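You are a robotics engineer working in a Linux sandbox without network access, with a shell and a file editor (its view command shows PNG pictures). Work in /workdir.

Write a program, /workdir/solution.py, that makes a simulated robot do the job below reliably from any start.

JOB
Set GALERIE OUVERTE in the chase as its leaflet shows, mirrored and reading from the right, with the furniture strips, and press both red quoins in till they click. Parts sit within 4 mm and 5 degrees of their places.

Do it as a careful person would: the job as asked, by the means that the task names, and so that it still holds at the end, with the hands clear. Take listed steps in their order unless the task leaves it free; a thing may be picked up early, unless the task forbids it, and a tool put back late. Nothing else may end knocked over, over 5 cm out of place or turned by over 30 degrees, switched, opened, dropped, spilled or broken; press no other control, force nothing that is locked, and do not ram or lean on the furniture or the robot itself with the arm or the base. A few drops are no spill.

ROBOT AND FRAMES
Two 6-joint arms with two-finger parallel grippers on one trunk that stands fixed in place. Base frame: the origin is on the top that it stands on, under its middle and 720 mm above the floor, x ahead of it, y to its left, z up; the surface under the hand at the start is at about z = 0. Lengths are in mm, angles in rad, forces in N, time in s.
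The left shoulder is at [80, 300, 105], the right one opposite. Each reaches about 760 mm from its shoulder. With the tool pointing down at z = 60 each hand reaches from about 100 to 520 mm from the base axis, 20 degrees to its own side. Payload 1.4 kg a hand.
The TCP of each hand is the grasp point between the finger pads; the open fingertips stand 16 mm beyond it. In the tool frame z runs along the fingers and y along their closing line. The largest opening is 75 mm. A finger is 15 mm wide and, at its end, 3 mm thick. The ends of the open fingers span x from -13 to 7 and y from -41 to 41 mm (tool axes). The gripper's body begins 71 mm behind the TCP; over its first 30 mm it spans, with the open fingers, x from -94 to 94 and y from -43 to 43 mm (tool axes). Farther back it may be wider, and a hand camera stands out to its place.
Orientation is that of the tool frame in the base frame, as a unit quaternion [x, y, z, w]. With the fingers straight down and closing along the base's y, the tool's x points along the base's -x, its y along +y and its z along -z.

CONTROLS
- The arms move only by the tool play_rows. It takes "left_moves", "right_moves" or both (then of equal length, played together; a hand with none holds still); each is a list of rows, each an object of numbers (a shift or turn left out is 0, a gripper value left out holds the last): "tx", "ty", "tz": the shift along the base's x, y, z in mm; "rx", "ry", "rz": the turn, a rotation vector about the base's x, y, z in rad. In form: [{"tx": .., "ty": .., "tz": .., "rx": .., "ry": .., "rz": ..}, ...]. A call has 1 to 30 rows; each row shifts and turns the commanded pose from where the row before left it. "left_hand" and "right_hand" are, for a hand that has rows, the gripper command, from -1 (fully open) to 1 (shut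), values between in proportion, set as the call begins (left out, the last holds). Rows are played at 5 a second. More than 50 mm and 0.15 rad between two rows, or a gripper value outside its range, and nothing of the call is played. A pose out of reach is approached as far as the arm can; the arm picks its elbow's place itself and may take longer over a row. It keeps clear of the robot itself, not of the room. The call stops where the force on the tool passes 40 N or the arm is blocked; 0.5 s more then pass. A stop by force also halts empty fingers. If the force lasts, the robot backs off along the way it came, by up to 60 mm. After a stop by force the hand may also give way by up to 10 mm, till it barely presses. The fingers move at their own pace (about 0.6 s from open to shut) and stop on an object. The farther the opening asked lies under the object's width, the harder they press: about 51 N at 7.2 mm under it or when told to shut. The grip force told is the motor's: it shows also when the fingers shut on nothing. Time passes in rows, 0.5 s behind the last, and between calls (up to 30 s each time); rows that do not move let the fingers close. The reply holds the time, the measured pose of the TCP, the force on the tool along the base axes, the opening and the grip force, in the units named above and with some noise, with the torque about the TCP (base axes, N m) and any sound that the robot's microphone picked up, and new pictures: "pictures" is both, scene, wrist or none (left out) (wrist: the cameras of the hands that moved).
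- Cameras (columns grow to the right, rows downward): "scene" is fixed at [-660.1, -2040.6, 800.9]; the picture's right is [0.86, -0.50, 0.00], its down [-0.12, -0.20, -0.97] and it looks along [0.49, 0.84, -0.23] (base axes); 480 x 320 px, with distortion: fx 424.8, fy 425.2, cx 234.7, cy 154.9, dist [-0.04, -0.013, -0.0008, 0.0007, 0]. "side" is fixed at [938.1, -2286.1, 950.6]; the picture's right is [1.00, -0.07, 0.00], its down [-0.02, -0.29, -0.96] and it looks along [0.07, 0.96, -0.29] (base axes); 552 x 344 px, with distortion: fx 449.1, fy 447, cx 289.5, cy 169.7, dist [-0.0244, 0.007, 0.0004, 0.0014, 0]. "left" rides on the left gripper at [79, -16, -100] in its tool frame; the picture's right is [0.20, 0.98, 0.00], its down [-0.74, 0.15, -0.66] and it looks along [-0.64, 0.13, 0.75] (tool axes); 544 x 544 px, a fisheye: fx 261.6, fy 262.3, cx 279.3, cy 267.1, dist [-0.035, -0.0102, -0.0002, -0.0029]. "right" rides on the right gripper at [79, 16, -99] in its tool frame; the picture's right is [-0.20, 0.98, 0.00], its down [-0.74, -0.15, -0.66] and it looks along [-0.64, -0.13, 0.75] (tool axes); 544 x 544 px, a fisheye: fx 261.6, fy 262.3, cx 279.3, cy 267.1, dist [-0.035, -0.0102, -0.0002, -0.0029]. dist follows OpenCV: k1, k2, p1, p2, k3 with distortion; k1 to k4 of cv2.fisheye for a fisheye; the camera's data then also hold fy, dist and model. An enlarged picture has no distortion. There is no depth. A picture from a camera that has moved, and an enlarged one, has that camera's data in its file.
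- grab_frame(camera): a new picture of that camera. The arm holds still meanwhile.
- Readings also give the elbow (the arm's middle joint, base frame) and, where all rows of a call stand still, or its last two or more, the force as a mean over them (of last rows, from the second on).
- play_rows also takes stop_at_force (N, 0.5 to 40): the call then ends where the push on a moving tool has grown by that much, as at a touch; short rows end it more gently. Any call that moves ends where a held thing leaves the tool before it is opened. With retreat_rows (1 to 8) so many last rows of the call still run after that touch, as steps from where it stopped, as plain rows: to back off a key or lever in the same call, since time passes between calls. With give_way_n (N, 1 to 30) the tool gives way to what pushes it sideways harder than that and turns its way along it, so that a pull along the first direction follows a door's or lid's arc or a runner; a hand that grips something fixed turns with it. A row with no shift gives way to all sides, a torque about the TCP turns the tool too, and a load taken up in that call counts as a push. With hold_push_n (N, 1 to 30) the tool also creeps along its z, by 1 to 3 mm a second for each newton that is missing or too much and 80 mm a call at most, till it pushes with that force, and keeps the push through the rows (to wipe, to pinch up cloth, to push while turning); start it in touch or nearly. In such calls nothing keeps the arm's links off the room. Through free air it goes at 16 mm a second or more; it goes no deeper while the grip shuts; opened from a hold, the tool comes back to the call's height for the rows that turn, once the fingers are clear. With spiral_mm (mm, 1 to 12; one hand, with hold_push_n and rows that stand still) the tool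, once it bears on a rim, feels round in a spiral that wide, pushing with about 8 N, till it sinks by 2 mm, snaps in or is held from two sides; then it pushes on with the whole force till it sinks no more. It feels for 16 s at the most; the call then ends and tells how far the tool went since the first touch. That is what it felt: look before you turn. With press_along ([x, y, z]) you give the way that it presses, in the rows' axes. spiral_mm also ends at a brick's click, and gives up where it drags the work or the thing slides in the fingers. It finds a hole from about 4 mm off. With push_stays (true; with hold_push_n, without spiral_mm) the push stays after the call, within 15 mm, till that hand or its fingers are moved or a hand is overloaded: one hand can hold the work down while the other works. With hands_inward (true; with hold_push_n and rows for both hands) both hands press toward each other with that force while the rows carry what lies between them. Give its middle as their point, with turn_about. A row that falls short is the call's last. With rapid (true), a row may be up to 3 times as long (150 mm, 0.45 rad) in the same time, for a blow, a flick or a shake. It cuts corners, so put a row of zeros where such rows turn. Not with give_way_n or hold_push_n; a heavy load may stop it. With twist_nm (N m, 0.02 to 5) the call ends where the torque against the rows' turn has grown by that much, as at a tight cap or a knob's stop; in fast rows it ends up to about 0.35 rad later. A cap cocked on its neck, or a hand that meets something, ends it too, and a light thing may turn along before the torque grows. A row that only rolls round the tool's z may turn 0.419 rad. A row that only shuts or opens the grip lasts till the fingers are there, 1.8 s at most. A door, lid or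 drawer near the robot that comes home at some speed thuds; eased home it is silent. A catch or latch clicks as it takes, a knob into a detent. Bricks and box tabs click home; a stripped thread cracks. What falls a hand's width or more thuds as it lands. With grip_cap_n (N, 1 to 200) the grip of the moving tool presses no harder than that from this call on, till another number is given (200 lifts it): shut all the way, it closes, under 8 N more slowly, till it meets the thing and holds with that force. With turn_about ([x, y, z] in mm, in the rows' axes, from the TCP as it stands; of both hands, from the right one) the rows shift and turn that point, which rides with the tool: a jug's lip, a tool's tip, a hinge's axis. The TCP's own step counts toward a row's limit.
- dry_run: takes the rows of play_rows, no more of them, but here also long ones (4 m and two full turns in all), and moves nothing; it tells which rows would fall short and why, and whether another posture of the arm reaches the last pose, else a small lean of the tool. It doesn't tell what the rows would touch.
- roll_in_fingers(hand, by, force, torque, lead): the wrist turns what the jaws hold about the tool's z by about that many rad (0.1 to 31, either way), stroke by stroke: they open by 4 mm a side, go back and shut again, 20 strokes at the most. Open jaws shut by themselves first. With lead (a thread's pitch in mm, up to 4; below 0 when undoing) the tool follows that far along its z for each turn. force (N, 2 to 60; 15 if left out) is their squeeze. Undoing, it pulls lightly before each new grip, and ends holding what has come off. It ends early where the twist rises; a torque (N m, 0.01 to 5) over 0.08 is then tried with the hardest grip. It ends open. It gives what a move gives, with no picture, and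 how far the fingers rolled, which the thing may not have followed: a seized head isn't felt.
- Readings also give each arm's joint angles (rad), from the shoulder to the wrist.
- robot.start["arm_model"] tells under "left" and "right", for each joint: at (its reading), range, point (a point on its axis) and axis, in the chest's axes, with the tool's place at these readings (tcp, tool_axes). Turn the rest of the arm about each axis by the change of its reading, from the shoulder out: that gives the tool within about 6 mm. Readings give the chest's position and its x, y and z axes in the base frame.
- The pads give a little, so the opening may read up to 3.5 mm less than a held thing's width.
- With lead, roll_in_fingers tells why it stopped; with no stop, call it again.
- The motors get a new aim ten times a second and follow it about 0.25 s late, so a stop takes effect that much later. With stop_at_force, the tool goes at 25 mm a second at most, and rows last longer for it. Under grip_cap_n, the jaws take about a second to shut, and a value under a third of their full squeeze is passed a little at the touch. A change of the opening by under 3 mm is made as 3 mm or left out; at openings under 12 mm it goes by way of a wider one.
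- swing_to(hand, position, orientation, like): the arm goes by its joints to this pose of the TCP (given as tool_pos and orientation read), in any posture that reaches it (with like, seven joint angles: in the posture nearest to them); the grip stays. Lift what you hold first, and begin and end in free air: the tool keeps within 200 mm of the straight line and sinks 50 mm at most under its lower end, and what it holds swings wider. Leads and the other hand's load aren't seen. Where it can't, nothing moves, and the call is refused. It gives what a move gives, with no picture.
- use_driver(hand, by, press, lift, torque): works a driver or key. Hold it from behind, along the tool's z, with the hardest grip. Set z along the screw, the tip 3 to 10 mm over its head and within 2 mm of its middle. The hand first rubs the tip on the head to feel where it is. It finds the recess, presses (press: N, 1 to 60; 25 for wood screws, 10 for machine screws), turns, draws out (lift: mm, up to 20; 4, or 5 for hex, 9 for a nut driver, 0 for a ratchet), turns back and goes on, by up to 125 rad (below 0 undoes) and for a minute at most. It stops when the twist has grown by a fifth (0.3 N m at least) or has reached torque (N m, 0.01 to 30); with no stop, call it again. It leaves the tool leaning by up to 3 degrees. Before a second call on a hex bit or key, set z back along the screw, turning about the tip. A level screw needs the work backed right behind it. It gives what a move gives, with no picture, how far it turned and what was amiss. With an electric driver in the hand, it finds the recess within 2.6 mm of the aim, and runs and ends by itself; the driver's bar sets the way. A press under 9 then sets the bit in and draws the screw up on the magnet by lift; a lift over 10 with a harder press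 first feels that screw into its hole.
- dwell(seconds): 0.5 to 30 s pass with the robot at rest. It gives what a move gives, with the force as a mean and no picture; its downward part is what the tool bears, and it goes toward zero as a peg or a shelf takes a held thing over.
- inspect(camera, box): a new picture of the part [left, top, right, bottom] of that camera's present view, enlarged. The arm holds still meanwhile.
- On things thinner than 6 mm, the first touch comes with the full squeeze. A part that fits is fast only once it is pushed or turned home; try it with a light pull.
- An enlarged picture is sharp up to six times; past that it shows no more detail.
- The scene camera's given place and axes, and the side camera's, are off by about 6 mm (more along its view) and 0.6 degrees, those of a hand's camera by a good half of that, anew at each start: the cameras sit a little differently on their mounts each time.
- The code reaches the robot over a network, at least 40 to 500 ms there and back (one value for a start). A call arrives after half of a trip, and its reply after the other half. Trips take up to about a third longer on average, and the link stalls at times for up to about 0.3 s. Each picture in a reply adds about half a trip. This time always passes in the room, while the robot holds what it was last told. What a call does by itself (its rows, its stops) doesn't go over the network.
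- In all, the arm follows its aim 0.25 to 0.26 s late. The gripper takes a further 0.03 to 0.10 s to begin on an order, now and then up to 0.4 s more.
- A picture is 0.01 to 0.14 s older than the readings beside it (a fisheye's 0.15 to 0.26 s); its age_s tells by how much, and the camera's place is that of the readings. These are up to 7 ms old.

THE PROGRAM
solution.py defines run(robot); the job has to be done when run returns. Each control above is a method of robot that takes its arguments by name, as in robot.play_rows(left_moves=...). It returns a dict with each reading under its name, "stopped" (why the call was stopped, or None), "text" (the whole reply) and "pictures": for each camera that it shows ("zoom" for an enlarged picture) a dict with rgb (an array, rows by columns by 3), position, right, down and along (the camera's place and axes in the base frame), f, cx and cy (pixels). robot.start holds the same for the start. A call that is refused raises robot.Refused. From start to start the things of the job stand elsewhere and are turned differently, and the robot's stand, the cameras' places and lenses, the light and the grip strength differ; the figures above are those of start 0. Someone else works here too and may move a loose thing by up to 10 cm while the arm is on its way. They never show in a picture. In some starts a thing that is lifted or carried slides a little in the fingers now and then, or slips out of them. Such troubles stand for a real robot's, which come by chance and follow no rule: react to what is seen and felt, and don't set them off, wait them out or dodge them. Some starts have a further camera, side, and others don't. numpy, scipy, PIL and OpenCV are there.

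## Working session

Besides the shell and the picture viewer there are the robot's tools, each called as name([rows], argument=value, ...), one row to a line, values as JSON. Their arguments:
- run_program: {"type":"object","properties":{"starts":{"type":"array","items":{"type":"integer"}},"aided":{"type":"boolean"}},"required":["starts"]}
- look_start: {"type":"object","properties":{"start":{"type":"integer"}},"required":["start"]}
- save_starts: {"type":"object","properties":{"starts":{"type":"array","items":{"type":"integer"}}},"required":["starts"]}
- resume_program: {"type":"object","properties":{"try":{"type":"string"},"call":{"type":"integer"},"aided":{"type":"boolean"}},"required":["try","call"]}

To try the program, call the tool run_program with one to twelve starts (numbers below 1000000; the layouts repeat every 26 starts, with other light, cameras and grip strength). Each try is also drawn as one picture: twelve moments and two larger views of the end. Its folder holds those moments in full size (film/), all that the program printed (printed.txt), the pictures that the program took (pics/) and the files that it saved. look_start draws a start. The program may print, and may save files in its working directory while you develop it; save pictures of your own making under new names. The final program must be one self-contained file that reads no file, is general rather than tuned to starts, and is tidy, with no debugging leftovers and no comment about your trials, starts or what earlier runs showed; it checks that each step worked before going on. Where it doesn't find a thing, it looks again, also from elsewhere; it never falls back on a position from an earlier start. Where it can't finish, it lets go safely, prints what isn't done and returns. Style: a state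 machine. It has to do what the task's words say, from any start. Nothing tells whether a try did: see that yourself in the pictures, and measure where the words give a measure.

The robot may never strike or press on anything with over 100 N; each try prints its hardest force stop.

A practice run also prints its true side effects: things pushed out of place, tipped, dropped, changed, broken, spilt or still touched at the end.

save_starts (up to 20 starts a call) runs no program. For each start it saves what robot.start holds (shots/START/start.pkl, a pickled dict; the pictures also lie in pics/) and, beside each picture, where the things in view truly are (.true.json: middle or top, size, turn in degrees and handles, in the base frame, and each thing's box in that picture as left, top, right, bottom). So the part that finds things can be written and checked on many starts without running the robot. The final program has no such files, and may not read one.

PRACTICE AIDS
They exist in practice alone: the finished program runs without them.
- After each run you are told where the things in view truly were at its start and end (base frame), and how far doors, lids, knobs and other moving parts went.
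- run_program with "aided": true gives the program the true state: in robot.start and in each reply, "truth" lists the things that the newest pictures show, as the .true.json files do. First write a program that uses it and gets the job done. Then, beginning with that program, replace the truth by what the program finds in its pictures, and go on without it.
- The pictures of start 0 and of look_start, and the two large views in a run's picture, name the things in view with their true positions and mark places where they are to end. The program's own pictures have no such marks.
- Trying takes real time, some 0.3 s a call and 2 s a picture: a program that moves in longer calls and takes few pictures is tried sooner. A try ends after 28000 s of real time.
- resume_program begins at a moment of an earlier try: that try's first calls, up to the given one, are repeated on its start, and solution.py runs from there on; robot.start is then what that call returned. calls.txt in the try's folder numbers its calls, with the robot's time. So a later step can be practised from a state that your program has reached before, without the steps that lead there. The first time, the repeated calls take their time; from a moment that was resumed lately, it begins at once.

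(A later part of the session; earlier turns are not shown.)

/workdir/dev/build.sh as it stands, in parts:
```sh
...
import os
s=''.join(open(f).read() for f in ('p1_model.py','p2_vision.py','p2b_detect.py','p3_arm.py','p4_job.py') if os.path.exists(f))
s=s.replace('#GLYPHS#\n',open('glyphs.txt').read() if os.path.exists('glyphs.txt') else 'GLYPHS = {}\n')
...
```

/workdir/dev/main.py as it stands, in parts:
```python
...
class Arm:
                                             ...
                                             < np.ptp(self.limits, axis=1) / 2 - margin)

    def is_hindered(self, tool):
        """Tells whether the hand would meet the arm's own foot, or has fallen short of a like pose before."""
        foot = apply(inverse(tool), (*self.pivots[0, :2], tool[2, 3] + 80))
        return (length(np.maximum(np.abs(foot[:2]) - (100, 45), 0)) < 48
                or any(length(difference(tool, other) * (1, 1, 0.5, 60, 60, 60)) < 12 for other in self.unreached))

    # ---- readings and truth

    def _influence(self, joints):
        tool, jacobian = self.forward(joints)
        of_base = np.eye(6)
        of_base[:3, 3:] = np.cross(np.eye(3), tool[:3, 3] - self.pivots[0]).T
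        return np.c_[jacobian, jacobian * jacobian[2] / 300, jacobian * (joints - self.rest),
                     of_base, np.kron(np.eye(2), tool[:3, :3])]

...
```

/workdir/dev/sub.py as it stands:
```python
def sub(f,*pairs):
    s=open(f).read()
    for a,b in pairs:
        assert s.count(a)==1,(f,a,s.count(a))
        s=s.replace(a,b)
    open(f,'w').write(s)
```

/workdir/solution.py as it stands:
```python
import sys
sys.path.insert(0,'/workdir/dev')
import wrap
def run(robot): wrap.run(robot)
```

```bash
cd /workdir/dev; python3 - <<'EOF'
from sub import sub
sub('p3_arm.py',('# ---- readings and truth','# ---- errors of the readings'))
EOF
./build.sh; cp main.py main_v13.py; cp main.py ../solution.py; cd ..; python3 -c "import solution; print(solution.run)"; md5sum solution.py; rm -rf __pycache__; df -h /workdir | tail -1
```

```text
<function run at 0x7f8dd95bfce0>
762db3cc562ee3722e8955490b72823b  solution.py
/dev/vda        252G   44G   38G  55% /
```

run_program(starts=[85000,85001,85002,85003,85004,85005,85006,85007,85008,85009,85010,85011])

```text
start 85000: the program ran to its end; ended at 1163 s after 649 calls; force stops 0; side effects: none; picture: runs/040_start85000/film.png
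truly, at the start (base frame, mm): iron chase middle [292.0, -149.0, 20.0], turned -89.0 degrees; letter g block middle [237.0, -381.0, 24.0], turned -92.0 degrees; letter a block middle [305.0, 216.0, 24.0], turned -89.0 degrees; letter l block middle [317.0, -379.0, 24.0], turned -86.0 degrees; letter e block middle [397.0, -377.0, 24.0], turned -90.0 degrees; letter r block middle [225.0, 214.0, 24.0], turned -87.0 degrees; letter i block middle [238.0, -441.0, 24.0], turned -91.0 degrees; letter e block middle [383.0, 283.0, 24.0], turned -88.0 degrees; long furniture strip middle [423.0, 63.0, 20.0], turned -89.0 degrees; letter o block middle [316.0, -319.0, 24.0], turned -91.0 degrees; letter u block middle [385.0, 218.0, 24.0], turned -88.0 degrees; letter v block middle [223.0, 279.0, 24.0], turned -92.0 degrees; letter e block middle [303.0, 281.0, 24.0], turned -89.0 degrees; letter r block middle [396.0, -317.0, 24.0], turned -86.0 degrees; letter t block middle [236.0, -321.0, 24.0], turned -90.0 degrees; letter e block middle [318.0, -439.0, 24.0], turned -87.0 degrees
truly, at the end (base frame, mm): iron chase middle [294.0, -150.0, 20.0], turned -89.0 degrees; letter g block middle [343.0, -218.0, 27.0], turned -89.0 degrees; letter a block middle [343.0, -186.0, 27.0], turned -89.0 degrees; letter l block middle [342.0, -157.0, 27.0], turned -89.0 degrees; letter e block middle [342.0, -132.0, 27.0], turned -89.0 degrees; letter r block middle [282.0, -112.0, 27.0], turned -89.0 degrees; letter i block middle [341.0, -82.0, 27.0], turned -89.0 degrees; letter e block middle [281.0, -62.0, 27.0], turned -89.0 degrees; long furniture strip middle [253.0, -142.0, 23.0], turned -89.0 degrees; letter o block middle [284.0, -221.0, 27.0], turned -89.0 degrees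; letter u block middle [284.0, -194.0, 27.0], turned -89.0 degrees; letter v block middle [283.0, -166.0, 27.0], turned -89.0 degrees; letter e block middle [283.0, -139.0, 27.0], turned -89.0 degrees; letter r block middle [341.0, -106.0, 27.0], turned -89.0 degrees; letter t block middle [282.0, -86.0, 27.0], turned -89.0 degrees; letter e block middle [340.0, -61.0, 27.0], turned -89.0 degrees
The forme is set and locked.

start 85001: the program ran to its end; ended at 1308 s after 639 calls; force stops 0; side effects: none; picture: runs/040_start85001/film.png
truly, at the start (base frame, mm): iron chase middle [273.0, -148.0, 20.0], turned -92.0 degrees; letter g block middle [204.0, -375.0, 24.0], turned -95.0 degrees; letter a block middle [308.0, 216.0, 24.0], turned -92.0 degrees; letter l block middle [284.0, -379.0, 24.0], turned -89.0 degrees; letter e block middle [364.0, -382.0, 24.0], turned -93.0 degrees; letter r block middle [228.0, 219.0, 24.0], turned -90.0 degrees; letter i block middle [202.0, -435.0, 24.0], turned -94.0 degrees; letter e block middle [390.0, 278.0, 24.0], turned -91.0 degrees; long furniture strip middle [417.0, 56.0, 20.0], turned -92.0 degrees; letter o block middle [287.0, -319.0, 24.0], turned -94.0 degrees; letter u block middle [388.0, 213.0, 24.0], turned -91.0 degrees; letter v block middle [231.0, 284.0, 24.0], turned -95.0 degrees; letter e block middle [311.0, 281.0, 24.0], turned -92.0 degrees; letter r block middle [366.0, -322.0, 24.0], turned -89.0 degrees; letter t block middle [207.0, -316.0, 24.0], turned -93.0 degrees; letter e block middle [282.0, -439.0, 24.0], turned -90.0 degrees
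truly, at the end (base frame, mm): iron chase middle [274.0, -151.0, 20.0], turned -92.0 degrees; letter g block middle [320.0, -222.0, 27.0], turned -92.0 degrees; letter a block middle [321.0, -190.0, 27.0], turned -92.0 degrees; letter l block middle [322.0, -160.0, 27.0], turned -92.0 degrees; letter e block middle [323.0, -136.0, 27.0], turned -92.0 degrees; letter r block middle [264.0, -112.0, 27.0], turned -92.0 degrees; letter i block middle [324.0, -85.0, 27.0], turned -92.0 degrees; letter e block middle [266.0, -63.0, 27.0], turned -92.0 degrees; long furniture strip middle [234.0, -140.0, 23.0], turned -92.0 degrees; letter o block middle [260.0, -221.0, 27.0], turned -92.0 degrees; letter u block middle [261.0, -194.0, 27.0], turned -92.0 degrees; letter v block middle [262.0, -166.0, 27.0], turned -92.0 degrees; letter e block middle [263.0, -139.0, 27.0], turned -92.0 degrees; letter r block middle [324.0, -109.0, 27.0], turned -92.0 degrees; letter t block middle [265.0, -86.0, 27.0], turned -92.0 degrees; letter e block middle [325.0, -64.0, 27.0], turned -92.0 degrees
PUT_ASIDE: the place on the board won't do
The forme is set and locked.

start 85002: the program ran to its end; ended at 1061 s after 643 calls; force stops 0; side effects: none; picture: runs/040_start85002/film.png
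truly, at the start (base frame, mm): iron chase middle [297.0, -139.0, 20.0], turned -88.0 degrees; letter g block middle [243.0, -371.0, 24.0], turned -91.0 degrees; letter a block middle [306.0, 227.0, 24.0], turned -88.0 degrees; letter l block middle [323.0, -368.0, 24.0], turned -85.0 degrees; letter e block middle [403.0, -366.0, 24.0], turned -89.0 degrees; letter r block middle [226.0, 224.0, 24.0], turned -86.0 degrees; letter i block middle [245.0, -430.0, 24.0], turned -90.0 degrees; letter e block middle [384.0, 294.0, 24.0], turned -87.0 degrees; long furniture strip middle [425.0, 75.0, 20.0], turned -88.0 degrees; letter o block middle [322.0, -308.0, 24.0], turned -90.0 degrees; letter u block middle [386.0, 229.0, 24.0], turned -87.0 degrees; letter v block middle [224.0, 289.0, 24.0], turned -91.0 degrees; letter e block middle [304.0, 292.0, 24.0], turned -88.0 degrees; letter r block middle [402.0, -306.0, 24.0], turned -85.0 degrees; letter t block middle [242.0, -311.0, 24.0], turned -89.0 degrees; letter e block middle [325.0, -428.0, 24.0], turned -86.0 degrees
truly, at the end (base frame, mm): iron chase middle [298.0, -139.0, 20.0], turned -88.0 degrees; letter g block middle [348.0, -207.0, 27.0], turned -88.0 degrees; letter a block middle [347.0, -175.0, 27.0], turned -88.0 degrees; letter l block middle [346.0, -146.0, 27.0], turned -88.0 degrees; letter e block middle [345.0, -122.0, 27.0], turned -88.0 degrees; letter r block middle [285.0, -102.0, 27.0], turned -88.0 degrees; letter i block middle [343.0, -71.0, 27.0], turned -88.0 degrees; letter e block middle [284.0, -52.0, 27.0], turned -88.0 degrees; long furniture strip middle [257.0, -133.0, 23.0], turned -88.0 degrees; letter o block middle [289.0, -211.0, 27.0], turned -88.0 degrees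; letter u block middle [288.0, -184.0, 27.0], turned -88.0 degrees; letter v block middle [287.0, -156.0, 27.0], turned -88.0 degrees; letter e block middle [286.0, -129.0, 27.0], turned -88.0 degrees; letter r block middle [344.0, -95.0, 27.0], turned -88.0 degrees; letter t block middle [284.0, -76.0, 27.0], turned -88.0 degrees; letter e block middle [343.0, -50.0, 27.0], turned -88.0 degrees
The forme is set and locked.

start 85003: the program ran to its end; ended at 1018 s after 651 calls; force stops 0; side effects: none; picture: runs/040_start85003/film.png
truly, at the start (base frame, mm): iron chase middle [302.0, -130.0, 20.0], turned -90.0 degrees; letter g block middle [242.0, -360.0, 24.0], turned -93.0 degrees; letter a block middle [321.0, 235.0, 24.0], turned -90.0 degrees; letter l block middle [322.0, -360.0, 24.0], turned -87.0 degrees; letter e block middle [402.0, -360.0, 24.0], turned -91.0 degrees; letter r block middle [241.0, 235.0, 24.0], turned -88.0 degrees; letter i block middle [242.0, -420.0, 24.0], turned -92.0 degrees; letter e block middle [401.0, 300.0, 24.0], turned -89.0 degrees; long furniture strip middle [436.0, 80.0, 20.0], turned -90.0 degrees; letter o block middle [322.0, -300.0, 24.0], turned -92.0 degrees; letter u block middle [401.0, 235.0, 24.0], turned -89.0 degrees; letter v block middle [241.0, 300.0, 24.0], turned -93.0 degrees; letter e block middle [321.0, 300.0, 24.0], turned -90.0 degrees; letter r block middle [402.0, -300.0, 24.0], turned -87.0 degrees; letter t block middle [242.0, -300.0, 24.0], turned -91.0 degrees; letter e block middle [322.0, -420.0, 24.0], turned -88.0 degrees
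truly, at the end (base frame, mm): iron chase middle [302.0, -130.0, 20.0], turned -90.0 degrees; letter g block middle [350.0, -200.0, 27.0], turned -90.0 degrees; letter a block middle [350.0, -168.0, 27.0], turned -90.0 degrees; letter l block middle [350.0, -139.0, 27.0], turned -90.0 degrees; letter e block middle [350.0, -114.0, 27.0], turned -90.0 degrees; letter r block middle [291.0, -93.0, 27.0], turned -90.0 degrees; letter i block middle [350.0, -63.0, 27.0], turned -90.0 degrees; letter e block middle [291.0, -42.0, 27.0], turned -90.0 degrees; long furniture strip middle [261.0, -122.0, 23.0], turned -90.0 degrees; letter o block middle [291.0, -202.0, 27.0], turned -90.0 degrees; letter u block middle [291.0, -175.0, 27.0], turned -90.0 degrees; letter v block middle [291.0, -146.0, 27.0], turned -90.0 degrees; letter e block middle [291.0, -119.0, 27.0], turned -90.0 degrees; letter r block middle [350.0, -87.0, 27.0], turned -90.0 degrees; letter t block middle [291.0, -66.0, 27.0], turned -90.0 degrees; letter e block middle [350.0, -42.0, 27.0], turned -90.0 degrees
The forme is set and locked.

start 85004: the program ran to its end; ended at 1117 s after 648 calls; force stops 0; side effects: none; picture: runs/040_start85004/film.png
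truly, at the start (base frame, mm): iron chase middle [302.0, -146.0, 20.0], turned -90.0 degrees; letter g block middle [244.0, -377.0, 24.0], turned -93.0 degrees; letter a block middle [319.0, 219.0, 24.0], turned -90.0 degrees; letter l block middle [324.0, -376.0, 24.0], turned -87.0 degrees; letter e block middle [404.0, -375.0, 24.0], turned -91.0 degrees; letter r block middle [239.0, 218.0, 24.0], turned -88.0 degrees; letter i block middle [244.0, -437.0, 24.0], turned -92.0 degrees; letter e block middle [398.0, 285.0, 24.0], turned -89.0 degrees; long furniture strip middle [435.0, 65.0, 20.0], turned -90.0 degrees; letter o block middle [323.0, -316.0, 24.0], turned -92.0 degrees; letter u block middle [399.0, 220.0, 24.0], turned -89.0 degrees; letter v block middle [238.0, 283.0, 24.0], turned -93.0 degrees; letter e block middle [318.0, 284.0, 24.0], turned -90.0 degrees; letter r block middle [403.0, -315.0, 24.0], turned -87.0 degrees; letter t block middle [243.0, -317.0, 24.0], turned -91.0 degrees; letter e block middle [324.0, -436.0, 24.0], turned -88.0 degrees
truly, at the end (base frame, mm): iron chase middle [302.0, -146.0, 20.0], turned -90.0 degrees; letter g block middle [351.0, -215.0, 27.0], turned -90.0 degrees; letter a block middle [351.0, -183.0, 27.0], turned -90.0 degrees; letter l block middle [350.0, -154.0, 27.0], turned -90.0 degrees; letter e block middle [350.0, -129.0, 27.0], turned -90.0 degrees; letter r block middle [291.0, -109.0, 27.0], turned -90.0 degrees; letter i block middle [350.0, -79.0, 27.0], turned -90.0 degrees; letter e block middle [290.0, -59.0, 27.0], turned -90.0 degrees; long furniture strip middle [261.0, -139.0, 23.0], turned -90.0 degrees; letter o block middle [292.0, -218.0, 27.0], turned -90.0 degrees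; letter u block middle [291.0, -191.0, 27.0], turned -90.0 degrees; letter v block middle [291.0, -163.0, 27.0], turned -90.0 degrees; letter e block middle [291.0, -136.0, 27.0], turned -90.0 degrees; letter r block middle [350.0, -103.0, 27.0], turned -90.0 degrees; letter t block middle [291.0, -83.0, 27.0], turned -90.0 degrees; letter e block middle [350.0, -58.0, 27.0], turned -90.0 degrees
PUT_ASIDE: the place on the board won't do
The forme is set and locked.

start 85005: the program ran to its end; ended at 1064 s after 650 calls; force stops 0; side effects: none; picture: runs/040_start85005/film.png
truly, at the start (base frame, mm): iron chase middle [292.0, -124.0, 20.0], turned -88.0 degrees; letter g block middle [239.0, -355.0, 24.0], turned -91.0 degrees; letter a block middle [302.0, 242.0, 24.0], turned -88.0 degrees; letter l block middle [319.0, -353.0, 24.0], turned -85.0 degrees; letter e block middle [399.0, -351.0, 24.0], turned -89.0 degrees; letter r block middle [222.0, 240.0, 24.0], turned -86.0 degrees; letter i block middle [241.0, -415.0, 24.0], turned -90.0 degrees; letter e block middle [380.0, 309.0, 24.0], turned -87.0 degrees; long furniture strip middle [421.0, 90.0, 20.0], turned -88.0 degrees; letter o block middle [317.0, -293.0, 24.0], turned -90.0 degrees; letter u block middle [382.0, 244.0, 24.0], turned -87.0 degrees; letter v block middle [220.0, 305.0, 24.0], turned -91.0 degrees; letter e block middle [300.0, 307.0, 24.0], turned -88.0 degrees; letter r block middle [397.0, -291.0, 24.0], turned -85.0 degrees; letter t block middle [237.0, -295.0, 24.0], turned -89.0 degrees; letter e block middle [321.0, -413.0, 24.0], turned -86.0 degrees
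truly, at the end (base frame, mm): iron chase middle [293.0, -124.0, 20.0], turned -88.0 degrees; letter g block middle [343.0, -192.0, 27.0], turned -88.0 degrees; letter a block middle [342.0, -160.0, 27.0], turned -88.0 degrees; letter l block middle [341.0, -131.0, 27.0], turned -88.0 degrees; letter e block middle [341.0, -106.0, 27.0], turned -88.0 degrees; letter r block middle [281.0, -86.0, 27.0], turned -88.0 degrees; letter i block middle [339.0, -56.0, 27.0], turned -88.0 degrees; letter e block middle [280.0, -37.0, 27.0], turned -88.0 degrees; long furniture strip middle [252.0, -116.0, 23.0], turned -88.0 degrees; letter o block middle [284.0, -195.0, 27.0], turned -88.0 degrees; letter u block middle [283.0, -168.0, 27.0], turned -88.0 degrees; letter v block middle [282.0, -140.0, 27.0], turned -88.0 degrees; letter e block middle [282.0, -113.0, 27.0], turned -88.0 degrees; letter r block middle [340.0, -79.0, 27.0], turned -88.0 degrees; letter t block middle [280.0, -60.0, 27.0], turned -88.0 degrees; letter e block middle [339.0, -35.0, 27.0], turned -88.0 degrees
The forme is set and locked.

start 85006: the program ran to its end; ended at 1053 s after 664 calls; force stops 0; side effects: none; picture: runs/040_start85006/film.png
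truly, at the start (base frame, mm): iron chase middle [276.0, -151.0, 20.0], turned -92.0 degrees; letter g block middle [208.0, -379.0, 24.0], turned -95.0 degrees; letter a block middle [308.0, 213.0, 24.0], turned -92.0 degrees; letter l block middle [288.0, -382.0, 24.0], turned -89.0 degrees; letter e block middle [368.0, -384.0, 24.0], turned -93.0 degrees; letter r block middle [228.0, 216.0, 24.0], turned -90.0 degrees; letter i block middle [206.0, -439.0, 24.0], turned -94.0 degrees; letter e block middle [390.0, 275.0, 24.0], turned -91.0 degrees; long furniture strip middle [417.0, 54.0, 20.0], turned -92.0 degrees; letter o block middle [290.0, -322.0, 24.0], turned -94.0 degrees; letter u block middle [387.0, 210.0, 24.0], turned -91.0 degrees; letter v block middle [230.0, 281.0, 24.0], turned -95.0 degrees; letter e block middle [310.0, 278.0, 24.0], turned -92.0 degrees; letter r block middle [370.0, -324.0, 24.0], turned -89.0 degrees; letter t block middle [210.0, -319.0, 24.0], turned -93.0 degrees; letter e block middle [286.0, -442.0, 24.0], turned -90.0 degrees
truly, at the end (base frame, mm): iron chase middle [276.0, -152.0, 20.0], turned -92.0 degrees; letter g block middle [322.0, -223.0, 27.0], turned -92.0 degrees; letter a block middle [323.0, -191.0, 27.0], turned -92.0 degrees; letter l block middle [324.0, -161.0, 27.0], turned -92.0 degrees; letter e block middle [325.0, -137.0, 27.0], turned -92.0 degrees; letter r block middle [266.0, -114.0, 27.0], turned -92.0 degrees; letter i block middle [326.0, -86.0, 27.0], turned -92.0 degrees; letter e block middle [268.0, -63.0, 27.0], turned -92.0 degrees; long furniture strip middle [236.0, -142.0, 23.0], turned -92.0 degrees; letter o block middle [263.0, -223.0, 27.0], turned -92.0 degrees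; letter u block middle [264.0, -196.0, 27.0], turned -92.0 degrees; letter v block middle [264.0, -167.0, 27.0], turned -92.0 degrees; letter e block middle [265.0, -140.0, 27.0], turned -92.0 degrees; letter r block middle [326.0, -110.0, 27.0], turned -92.0 degrees; letter t block middle [267.0, -87.0, 27.0], turned -92.0 degrees; letter e block middle [327.0, -65.0, 27.0], turned -92.0 degrees
PICK: the fingers have not shut on the long strip
The forme is set and locked.

start 85007: the program ran to its end; ended at 1236 s after 655 calls; force stops 0; side effects: none; picture: runs/040_start85007/film.png
truly, at the start (base frame, mm): iron chase middle [297.0, -119.0, 20.0], turned -88.0 degrees; letter g block middle [243.0, -351.0, 24.0], turned -91.0 degrees; letter a block middle [306.0, 246.0, 24.0], turned -88.0 degrees; letter l block middle [323.0, -349.0, 24.0], turned -85.0 degrees; letter e block middle [403.0, -346.0, 24.0], turned -89.0 degrees; letter r block middle [226.0, 244.0, 24.0], turned -86.0 degrees; letter i block middle [245.0, -411.0, 24.0], turned -90.0 degrees; letter e block middle [384.0, 313.0, 24.0], turned -87.0 degrees; long furniture strip middle [425.0, 94.0, 20.0], turned -88.0 degrees; letter o block middle [321.0, -289.0, 24.0], turned -90.0 degrees; letter u block middle [386.0, 248.0, 24.0], turned -87.0 degrees; letter v block middle [224.0, 309.0, 24.0], turned -91.0 degrees; letter e block middle [304.0, 311.0, 24.0], turned -88.0 degrees; letter r block middle [401.0, -287.0, 24.0], turned -85.0 degrees; letter t block middle [241.0, -291.0, 24.0], turned -89.0 degrees; letter e block middle [325.0, -409.0, 24.0], turned -86.0 degrees
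truly, at the end (base frame, mm): iron chase middle [297.0, -120.0, 20.0], turned -88.0 degrees; letter g block middle [347.0, -188.0, 27.0], turned -88.0 degrees; letter a block middle [346.0, -156.0, 27.0], turned -88.0 degrees; letter l block middle [345.0, -127.0, 27.0], turned -88.0 degrees; letter e block middle [345.0, -102.0, 27.0], turned -88.0 degrees; letter r block middle [285.0, -82.0, 27.0], turned -88.0 degrees; letter i block middle [343.0, -51.0, 27.0], turned -88.0 degrees; letter e block middle [283.0, -32.0, 27.0], turned -88.0 degrees; long furniture strip middle [256.0, -112.0, 23.0], turned -88.0 degrees; letter o block middle [288.0, -191.0, 27.0], turned -88.0 degrees; letter u block middle [287.0, -164.0, 27.0], turned -88.0 degrees; letter v block middle [287.0, -136.0, 27.0], turned -88.0 degrees; letter e block middle [286.0, -109.0, 27.0], turned -88.0 degrees; letter r block middle [344.0, -75.0, 27.0], turned -88.0 degrees; letter t block middle [284.0, -56.0, 27.0], turned -88.0 degrees; letter e block middle [343.0, -31.0, 27.0], turned -88.0 degrees
The forme is set and locked.

start 85008: the program ran to its end; ended at 1035 s after 649 calls; force stops 0; side effects: none; picture: runs/040_start85008/film.png
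truly, at the start (base frame, mm): iron chase middle [291.0, -143.0, 20.0], turned -90.0 degrees; letter g block middle [232.0, -373.0, 24.0], turned -93.0 degrees; letter a block middle [309.0, 222.0, 24.0], turned -90.0 degrees; letter l block middle [312.0, -373.0, 24.0], turned -87.0 degrees; letter e block middle [392.0, -372.0, 24.0], turned -91.0 degrees; letter r block middle [229.0, 222.0, 24.0], turned -88.0 degrees; letter i block middle [232.0, -433.0, 24.0], turned -92.0 degrees; letter e block middle [389.0, 288.0, 24.0], turned -89.0 degrees; long furniture strip middle [425.0, 68.0, 20.0], turned -90.0 degrees; letter o block middle [311.0, -313.0, 24.0], turned -92.0 degrees; letter u block middle [389.0, 223.0, 24.0], turned -89.0 degrees; letter v block middle [229.0, 287.0, 24.0], turned -93.0 degrees; letter e block middle [309.0, 287.0, 24.0], turned -90.0 degrees; letter r block middle [391.0, -312.0, 24.0], turned -87.0 degrees; letter t block middle [231.0, -313.0, 24.0], turned -91.0 degrees; letter e block middle [312.0, -433.0, 24.0], turned -88.0 degrees
truly, at the end (base frame, mm): iron chase middle [291.0, -143.0, 20.0], turned -90.0 degrees; letter g block middle [340.0, -212.0, 27.0], turned -90.0 degrees; letter a block middle [340.0, -180.0, 27.0], turned -90.0 degrees; letter l block middle [339.0, -151.0, 27.0], turned -90.0 degrees; letter e block middle [339.0, -126.0, 27.0], turned -90.0 degrees; letter r block middle [280.0, -105.0, 27.0], turned -90.0 degrees; letter i block middle [339.0, -76.0, 27.0], turned -90.0 degrees; letter e block middle [279.0, -55.0, 27.0], turned -90.0 degrees; long furniture strip middle [250.0, -134.0, 23.0], turned -90.0 degrees; letter o block middle [281.0, -214.0, 27.0], turned -90.0 degrees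; letter u block middle [280.0, -187.0, 27.0], turned -90.0 degrees; letter v block middle [280.0, -159.0, 27.0], turned -90.0 degrees; letter e block middle [280.0, -132.0, 27.0], turned -90.0 degrees; letter r block middle [339.0, -99.0, 27.0], turned -90.0 degrees; letter t block middle [280.0, -79.0, 27.0], turned -90.0 degrees; letter e block middle [339.0, -55.0, 27.0], turned -90.0 degrees
The forme is set and locked.

start 85009: the program ran to its end; ended at 1087 s after 661 calls; force stops 0; side effects: none; picture: runs/040_start85009/film.png
truly, at the start (base frame, mm): iron chase middle [293.0, -127.0, 20.0], turned -91.0 degrees; letter g block middle [230.0, -356.0, 24.0], turned -94.0 degrees; letter a block middle [317.0, 238.0, 24.0], turned -91.0 degrees; letter l block middle [310.0, -357.0, 24.0], turned -88.0 degrees; letter e block middle [390.0, -358.0, 24.0], turned -92.0 degrees; letter r block middle [237.0, 239.0, 24.0], turned -89.0 degrees; letter i block middle [229.0, -416.0, 24.0], turned -93.0 degrees; letter e block middle [398.0, 302.0, 24.0], turned -90.0 degrees; long furniture strip middle [430.0, 82.0, 20.0], turned -91.0 degrees; letter o block middle [311.0, -297.0, 24.0], turned -93.0 degrees; letter u block middle [397.0, 237.0, 24.0], turned -90.0 degrees; letter v block middle [238.0, 304.0, 24.0], turned -94.0 degrees; letter e block middle [318.0, 303.0, 24.0], turned -91.0 degrees; letter r block middle [391.0, -298.0, 24.0], turned -88.0 degrees; letter t block middle [231.0, -296.0, 24.0], turned -92.0 degrees; letter e block middle [309.0, -417.0, 24.0], turned -89.0 degrees
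truly, at the end (base frame, mm): iron chase middle [294.0, -127.0, 20.0], turned -91.0 degrees; letter g block middle [341.0, -197.0, 27.0], turned -91.0 degrees; letter a block middle [341.0, -165.0, 27.0], turned -91.0 degrees; letter l block middle [341.0, -136.0, 27.0], turned -91.0 degrees; letter e block middle [342.0, -111.0, 27.0], turned -91.0 degrees; letter r block middle [283.0, -89.0, 27.0], turned -91.0 degrees; letter i block middle [342.0, -61.0, 27.0], turned -91.0 degrees; letter e block middle [283.0, -39.0, 27.0], turned -91.0 degrees; long furniture strip middle [253.0, -119.0, 23.0], turned -91.0 degrees; letter o block middle [282.0, -198.0, 27.0], turned -91.0 degrees; letter u block middle [282.0, -171.0, 27.0], turned -91.0 degrees; letter v block middle [282.0, -143.0, 27.0], turned -91.0 degrees; letter e block middle [282.0, -116.0, 27.0], turned -91.0 degrees; letter r block middle [342.0, -84.0, 27.0], turned -91.0 degrees; letter t block middle [283.0, -63.0, 27.0], turned -91.0 degrees; letter e block middle [342.0, -40.0, 27.0], turned -91.0 degrees
PUT_ASIDE: the place on the board won't do
The forme is set and locked.

start 85010: the program ran to its end; ended at 1067 s after 639 calls; force stops 0; side effects: none; picture: runs/040_start85010/film.png
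truly, at the start (base frame, mm): iron chase middle [288.0, -153.0, 20.0], turned -89.0 degrees; letter g block middle [234.0, -384.0, 24.0], turned -92.0 degrees; letter a block middle [300.0, 213.0, 24.0], turned -89.0 degrees; letter l block middle [314.0, -382.0, 24.0], turned -86.0 degrees; letter e block middle [394.0, -380.0, 24.0], turned -90.0 degrees; letter r block middle [220.0, 211.0, 24.0], turned -87.0 degrees; letter i block middle [235.0, -444.0, 24.0], turned -91.0 degrees; letter e block middle [378.0, 280.0, 24.0], turned -88.0 degrees; long furniture strip middle [419.0, 60.0, 20.0], turned -89.0 degrees; letter o block middle [312.0, -322.0, 24.0], turned -91.0 degrees; letter u block middle [380.0, 215.0, 24.0], turned -88.0 degrees; letter v block middle [219.0, 276.0, 24.0], turned -92.0 degrees; letter e block middle [299.0, 278.0, 24.0], turned -89.0 degrees; letter r block middle [392.0, -320.0, 24.0], turned -86.0 degrees; letter t block middle [232.0, -324.0, 24.0], turned -90.0 degrees; letter e block middle [315.0, -442.0, 24.0], turned -87.0 degrees
truly, at the end (base frame, mm): iron chase middle [289.0, -153.0, 20.0], turned -89.0 degrees; letter g block middle [339.0, -221.0, 27.0], turned -89.0 degrees; letter a block middle [338.0, -189.0, 27.0], turned -89.0 degrees; letter l block middle [337.0, -160.0, 27.0], turned -89.0 degrees; letter e block middle [337.0, -135.0, 27.0], turned -89.0 degrees; letter r block middle [277.0, -115.0, 27.0], turned -89.0 degrees; letter i block middle [335.0, -85.0, 27.0], turned -89.0 degrees; letter e block middle [276.0, -66.0, 27.0], turned -89.0 degrees; long furniture strip middle [248.0, -145.0, 23.0], turned -89.0 degrees; letter o block middle [279.0, -224.0, 27.0], turned -89.0 degrees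; letter u block middle [279.0, -197.0, 27.0], turned -89.0 degrees; letter v block middle [278.0, -169.0, 27.0], turned -89.0 degrees; letter e block middle [278.0, -142.0, 27.0], turned -89.0 degrees; letter r block middle [336.0, -108.0, 27.0], turned -89.0 degrees; letter t block middle [276.0, -89.0, 27.0], turned -89.0 degrees; letter e block middle [335.0, -64.0, 27.0], turned -89.0 degrees
The forme is set and locked.

start 85011: the program ran to its end; ended at 1090 s after 662 calls; force stops 0; side effects: none; picture: runs/040_start85011/film.png
truly, at the start (base frame, mm): iron chase middle [294.0, -155.0, 20.0], turned -91.0 degrees; letter g block middle [232.0, -384.0, 24.0], turned -94.0 degrees; letter a block middle [318.0, 210.0, 24.0], turned -91.0 degrees; letter l block middle [312.0, -385.0, 24.0], turned -88.0 degrees; letter e block middle [392.0, -386.0, 24.0], turned -92.0 degrees; letter r block middle [238.0, 211.0, 24.0], turned -89.0 degrees; letter i block middle [231.0, -444.0, 24.0], turned -93.0 degrees; letter e block middle [399.0, 274.0, 24.0], turned -90.0 degrees; long furniture strip middle [432.0, 54.0, 20.0], turned -91.0 degrees; letter o block middle [312.0, -325.0, 24.0], turned -93.0 degrees; letter u block middle [398.0, 209.0, 24.0], turned -90.0 degrees; letter v block middle [239.0, 276.0, 24.0], turned -94.0 degrees; letter e block middle [319.0, 275.0, 24.0], turned -91.0 degrees; letter r block middle [392.0, -326.0, 24.0], turned -88.0 degrees; letter t block middle [232.0, -324.0, 24.0], turned -92.0 degrees; letter e block middle [311.0, -445.0, 24.0], turned -89.0 degrees
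truly, at the end (base frame, mm): iron chase middle [295.0, -156.0, 20.0], turned -91.0 degrees; letter g block middle [342.0, -226.0, 27.0], turned -91.0 degrees; letter a block middle [342.0, -194.0, 27.0], turned -91.0 degrees; letter l block middle [343.0, -164.0, 27.0], turned -91.0 degrees; letter e block middle [343.0, -139.0, 27.0], turned -91.0 degrees; letter r block middle [284.0, -118.0, 27.0], turned -91.0 degrees; letter i block middle [343.0, -89.0, 27.0], turned -91.0 degrees; letter e block middle [284.0, -68.0, 27.0], turned -91.0 degrees; long furniture strip middle [254.0, -147.0, 23.0], turned -91.0 degrees; letter o block middle [283.0, -227.0, 27.0], turned -91.0 degrees; letter u block middle [283.0, -200.0, 27.0], turned -91.0 degrees; letter v block middle [283.0, -171.0, 27.0], turned -91.0 degrees; letter e block middle [284.0, -144.0, 27.0], turned -91.0 degrees; letter r block middle [343.0, -113.0, 27.0], turned -91.0 degrees; letter t block middle [284.0, -91.0, 27.0], turned -91.0 degrees; letter e block middle [344.0, -68.0, 27.0], turned -91.0 degrees
PICK: the V is not where it was
The forme is set and locked.
```

```bash
cd /workdir; md5sum solution.py dev/main.py; d=runs/040_start85000; ls $d; ls $d/pics | tail -6; ls $d/pics | wc -l; ls $d/film; tail -5 $d/calls.txt | cut -c1-250; grep -c -i -E "snap|click" $d/calls.txt
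```

```text
762db3cc562ee3722e8955490b72823b  solution.py
762db3cc562ee3722e8955490b72823b  dev/main.py
calls.txt
film
film.png
pics
printed.txt
solution.py
685_right.json
685_right.png
687_right.json
687_right.png
701_right.json
701_right.png
230
00_0s.png
01_60s.png
02_111s.png
03_140s.png
04_198s.png
05_282s.png
06_390s.png
07_547s.png
08_749s.png
09_880s.png
10_1030s.png
11_1163s.png
645 1155.2 s play_rows
646 1158.6 s play_rows
647 1158.8 s grab_frame
648 1162.2 s play_rows
649 1163.4 s play_rows
0
```

```bash
cd /workdir/dev; cat > ends.py <<'EOF'
import glob,cv2,sys,json,numpy as np,os
ims=[]
for d in sorted(glob.glob('/workdir/runs/%s_*'%sys.argv[1])):
    f=sorted(glob.glob(d+'/pics/*_right.png'),key=lambda p:int(os.path.basename(p).split('_')[0]))[-1]
    im=cv2.imread(f)[10:300,90:470].copy()
    cv2.putText(im,d.split('start')[-1],(4,284),0,0.6,(255,255,255),2)
    ims.append(im)
while len(ims)%4: ims.append(np.zeros_like(ims[0]))
cv2.imwrite('/tmp/ends_%s.png'%sys.argv[1],np.vstack([np.hstack(ims[i:i+4]) for i in range(0,len(ims),4)]))
EOF
python3 ends.py 040
```

```text
(no output)
```

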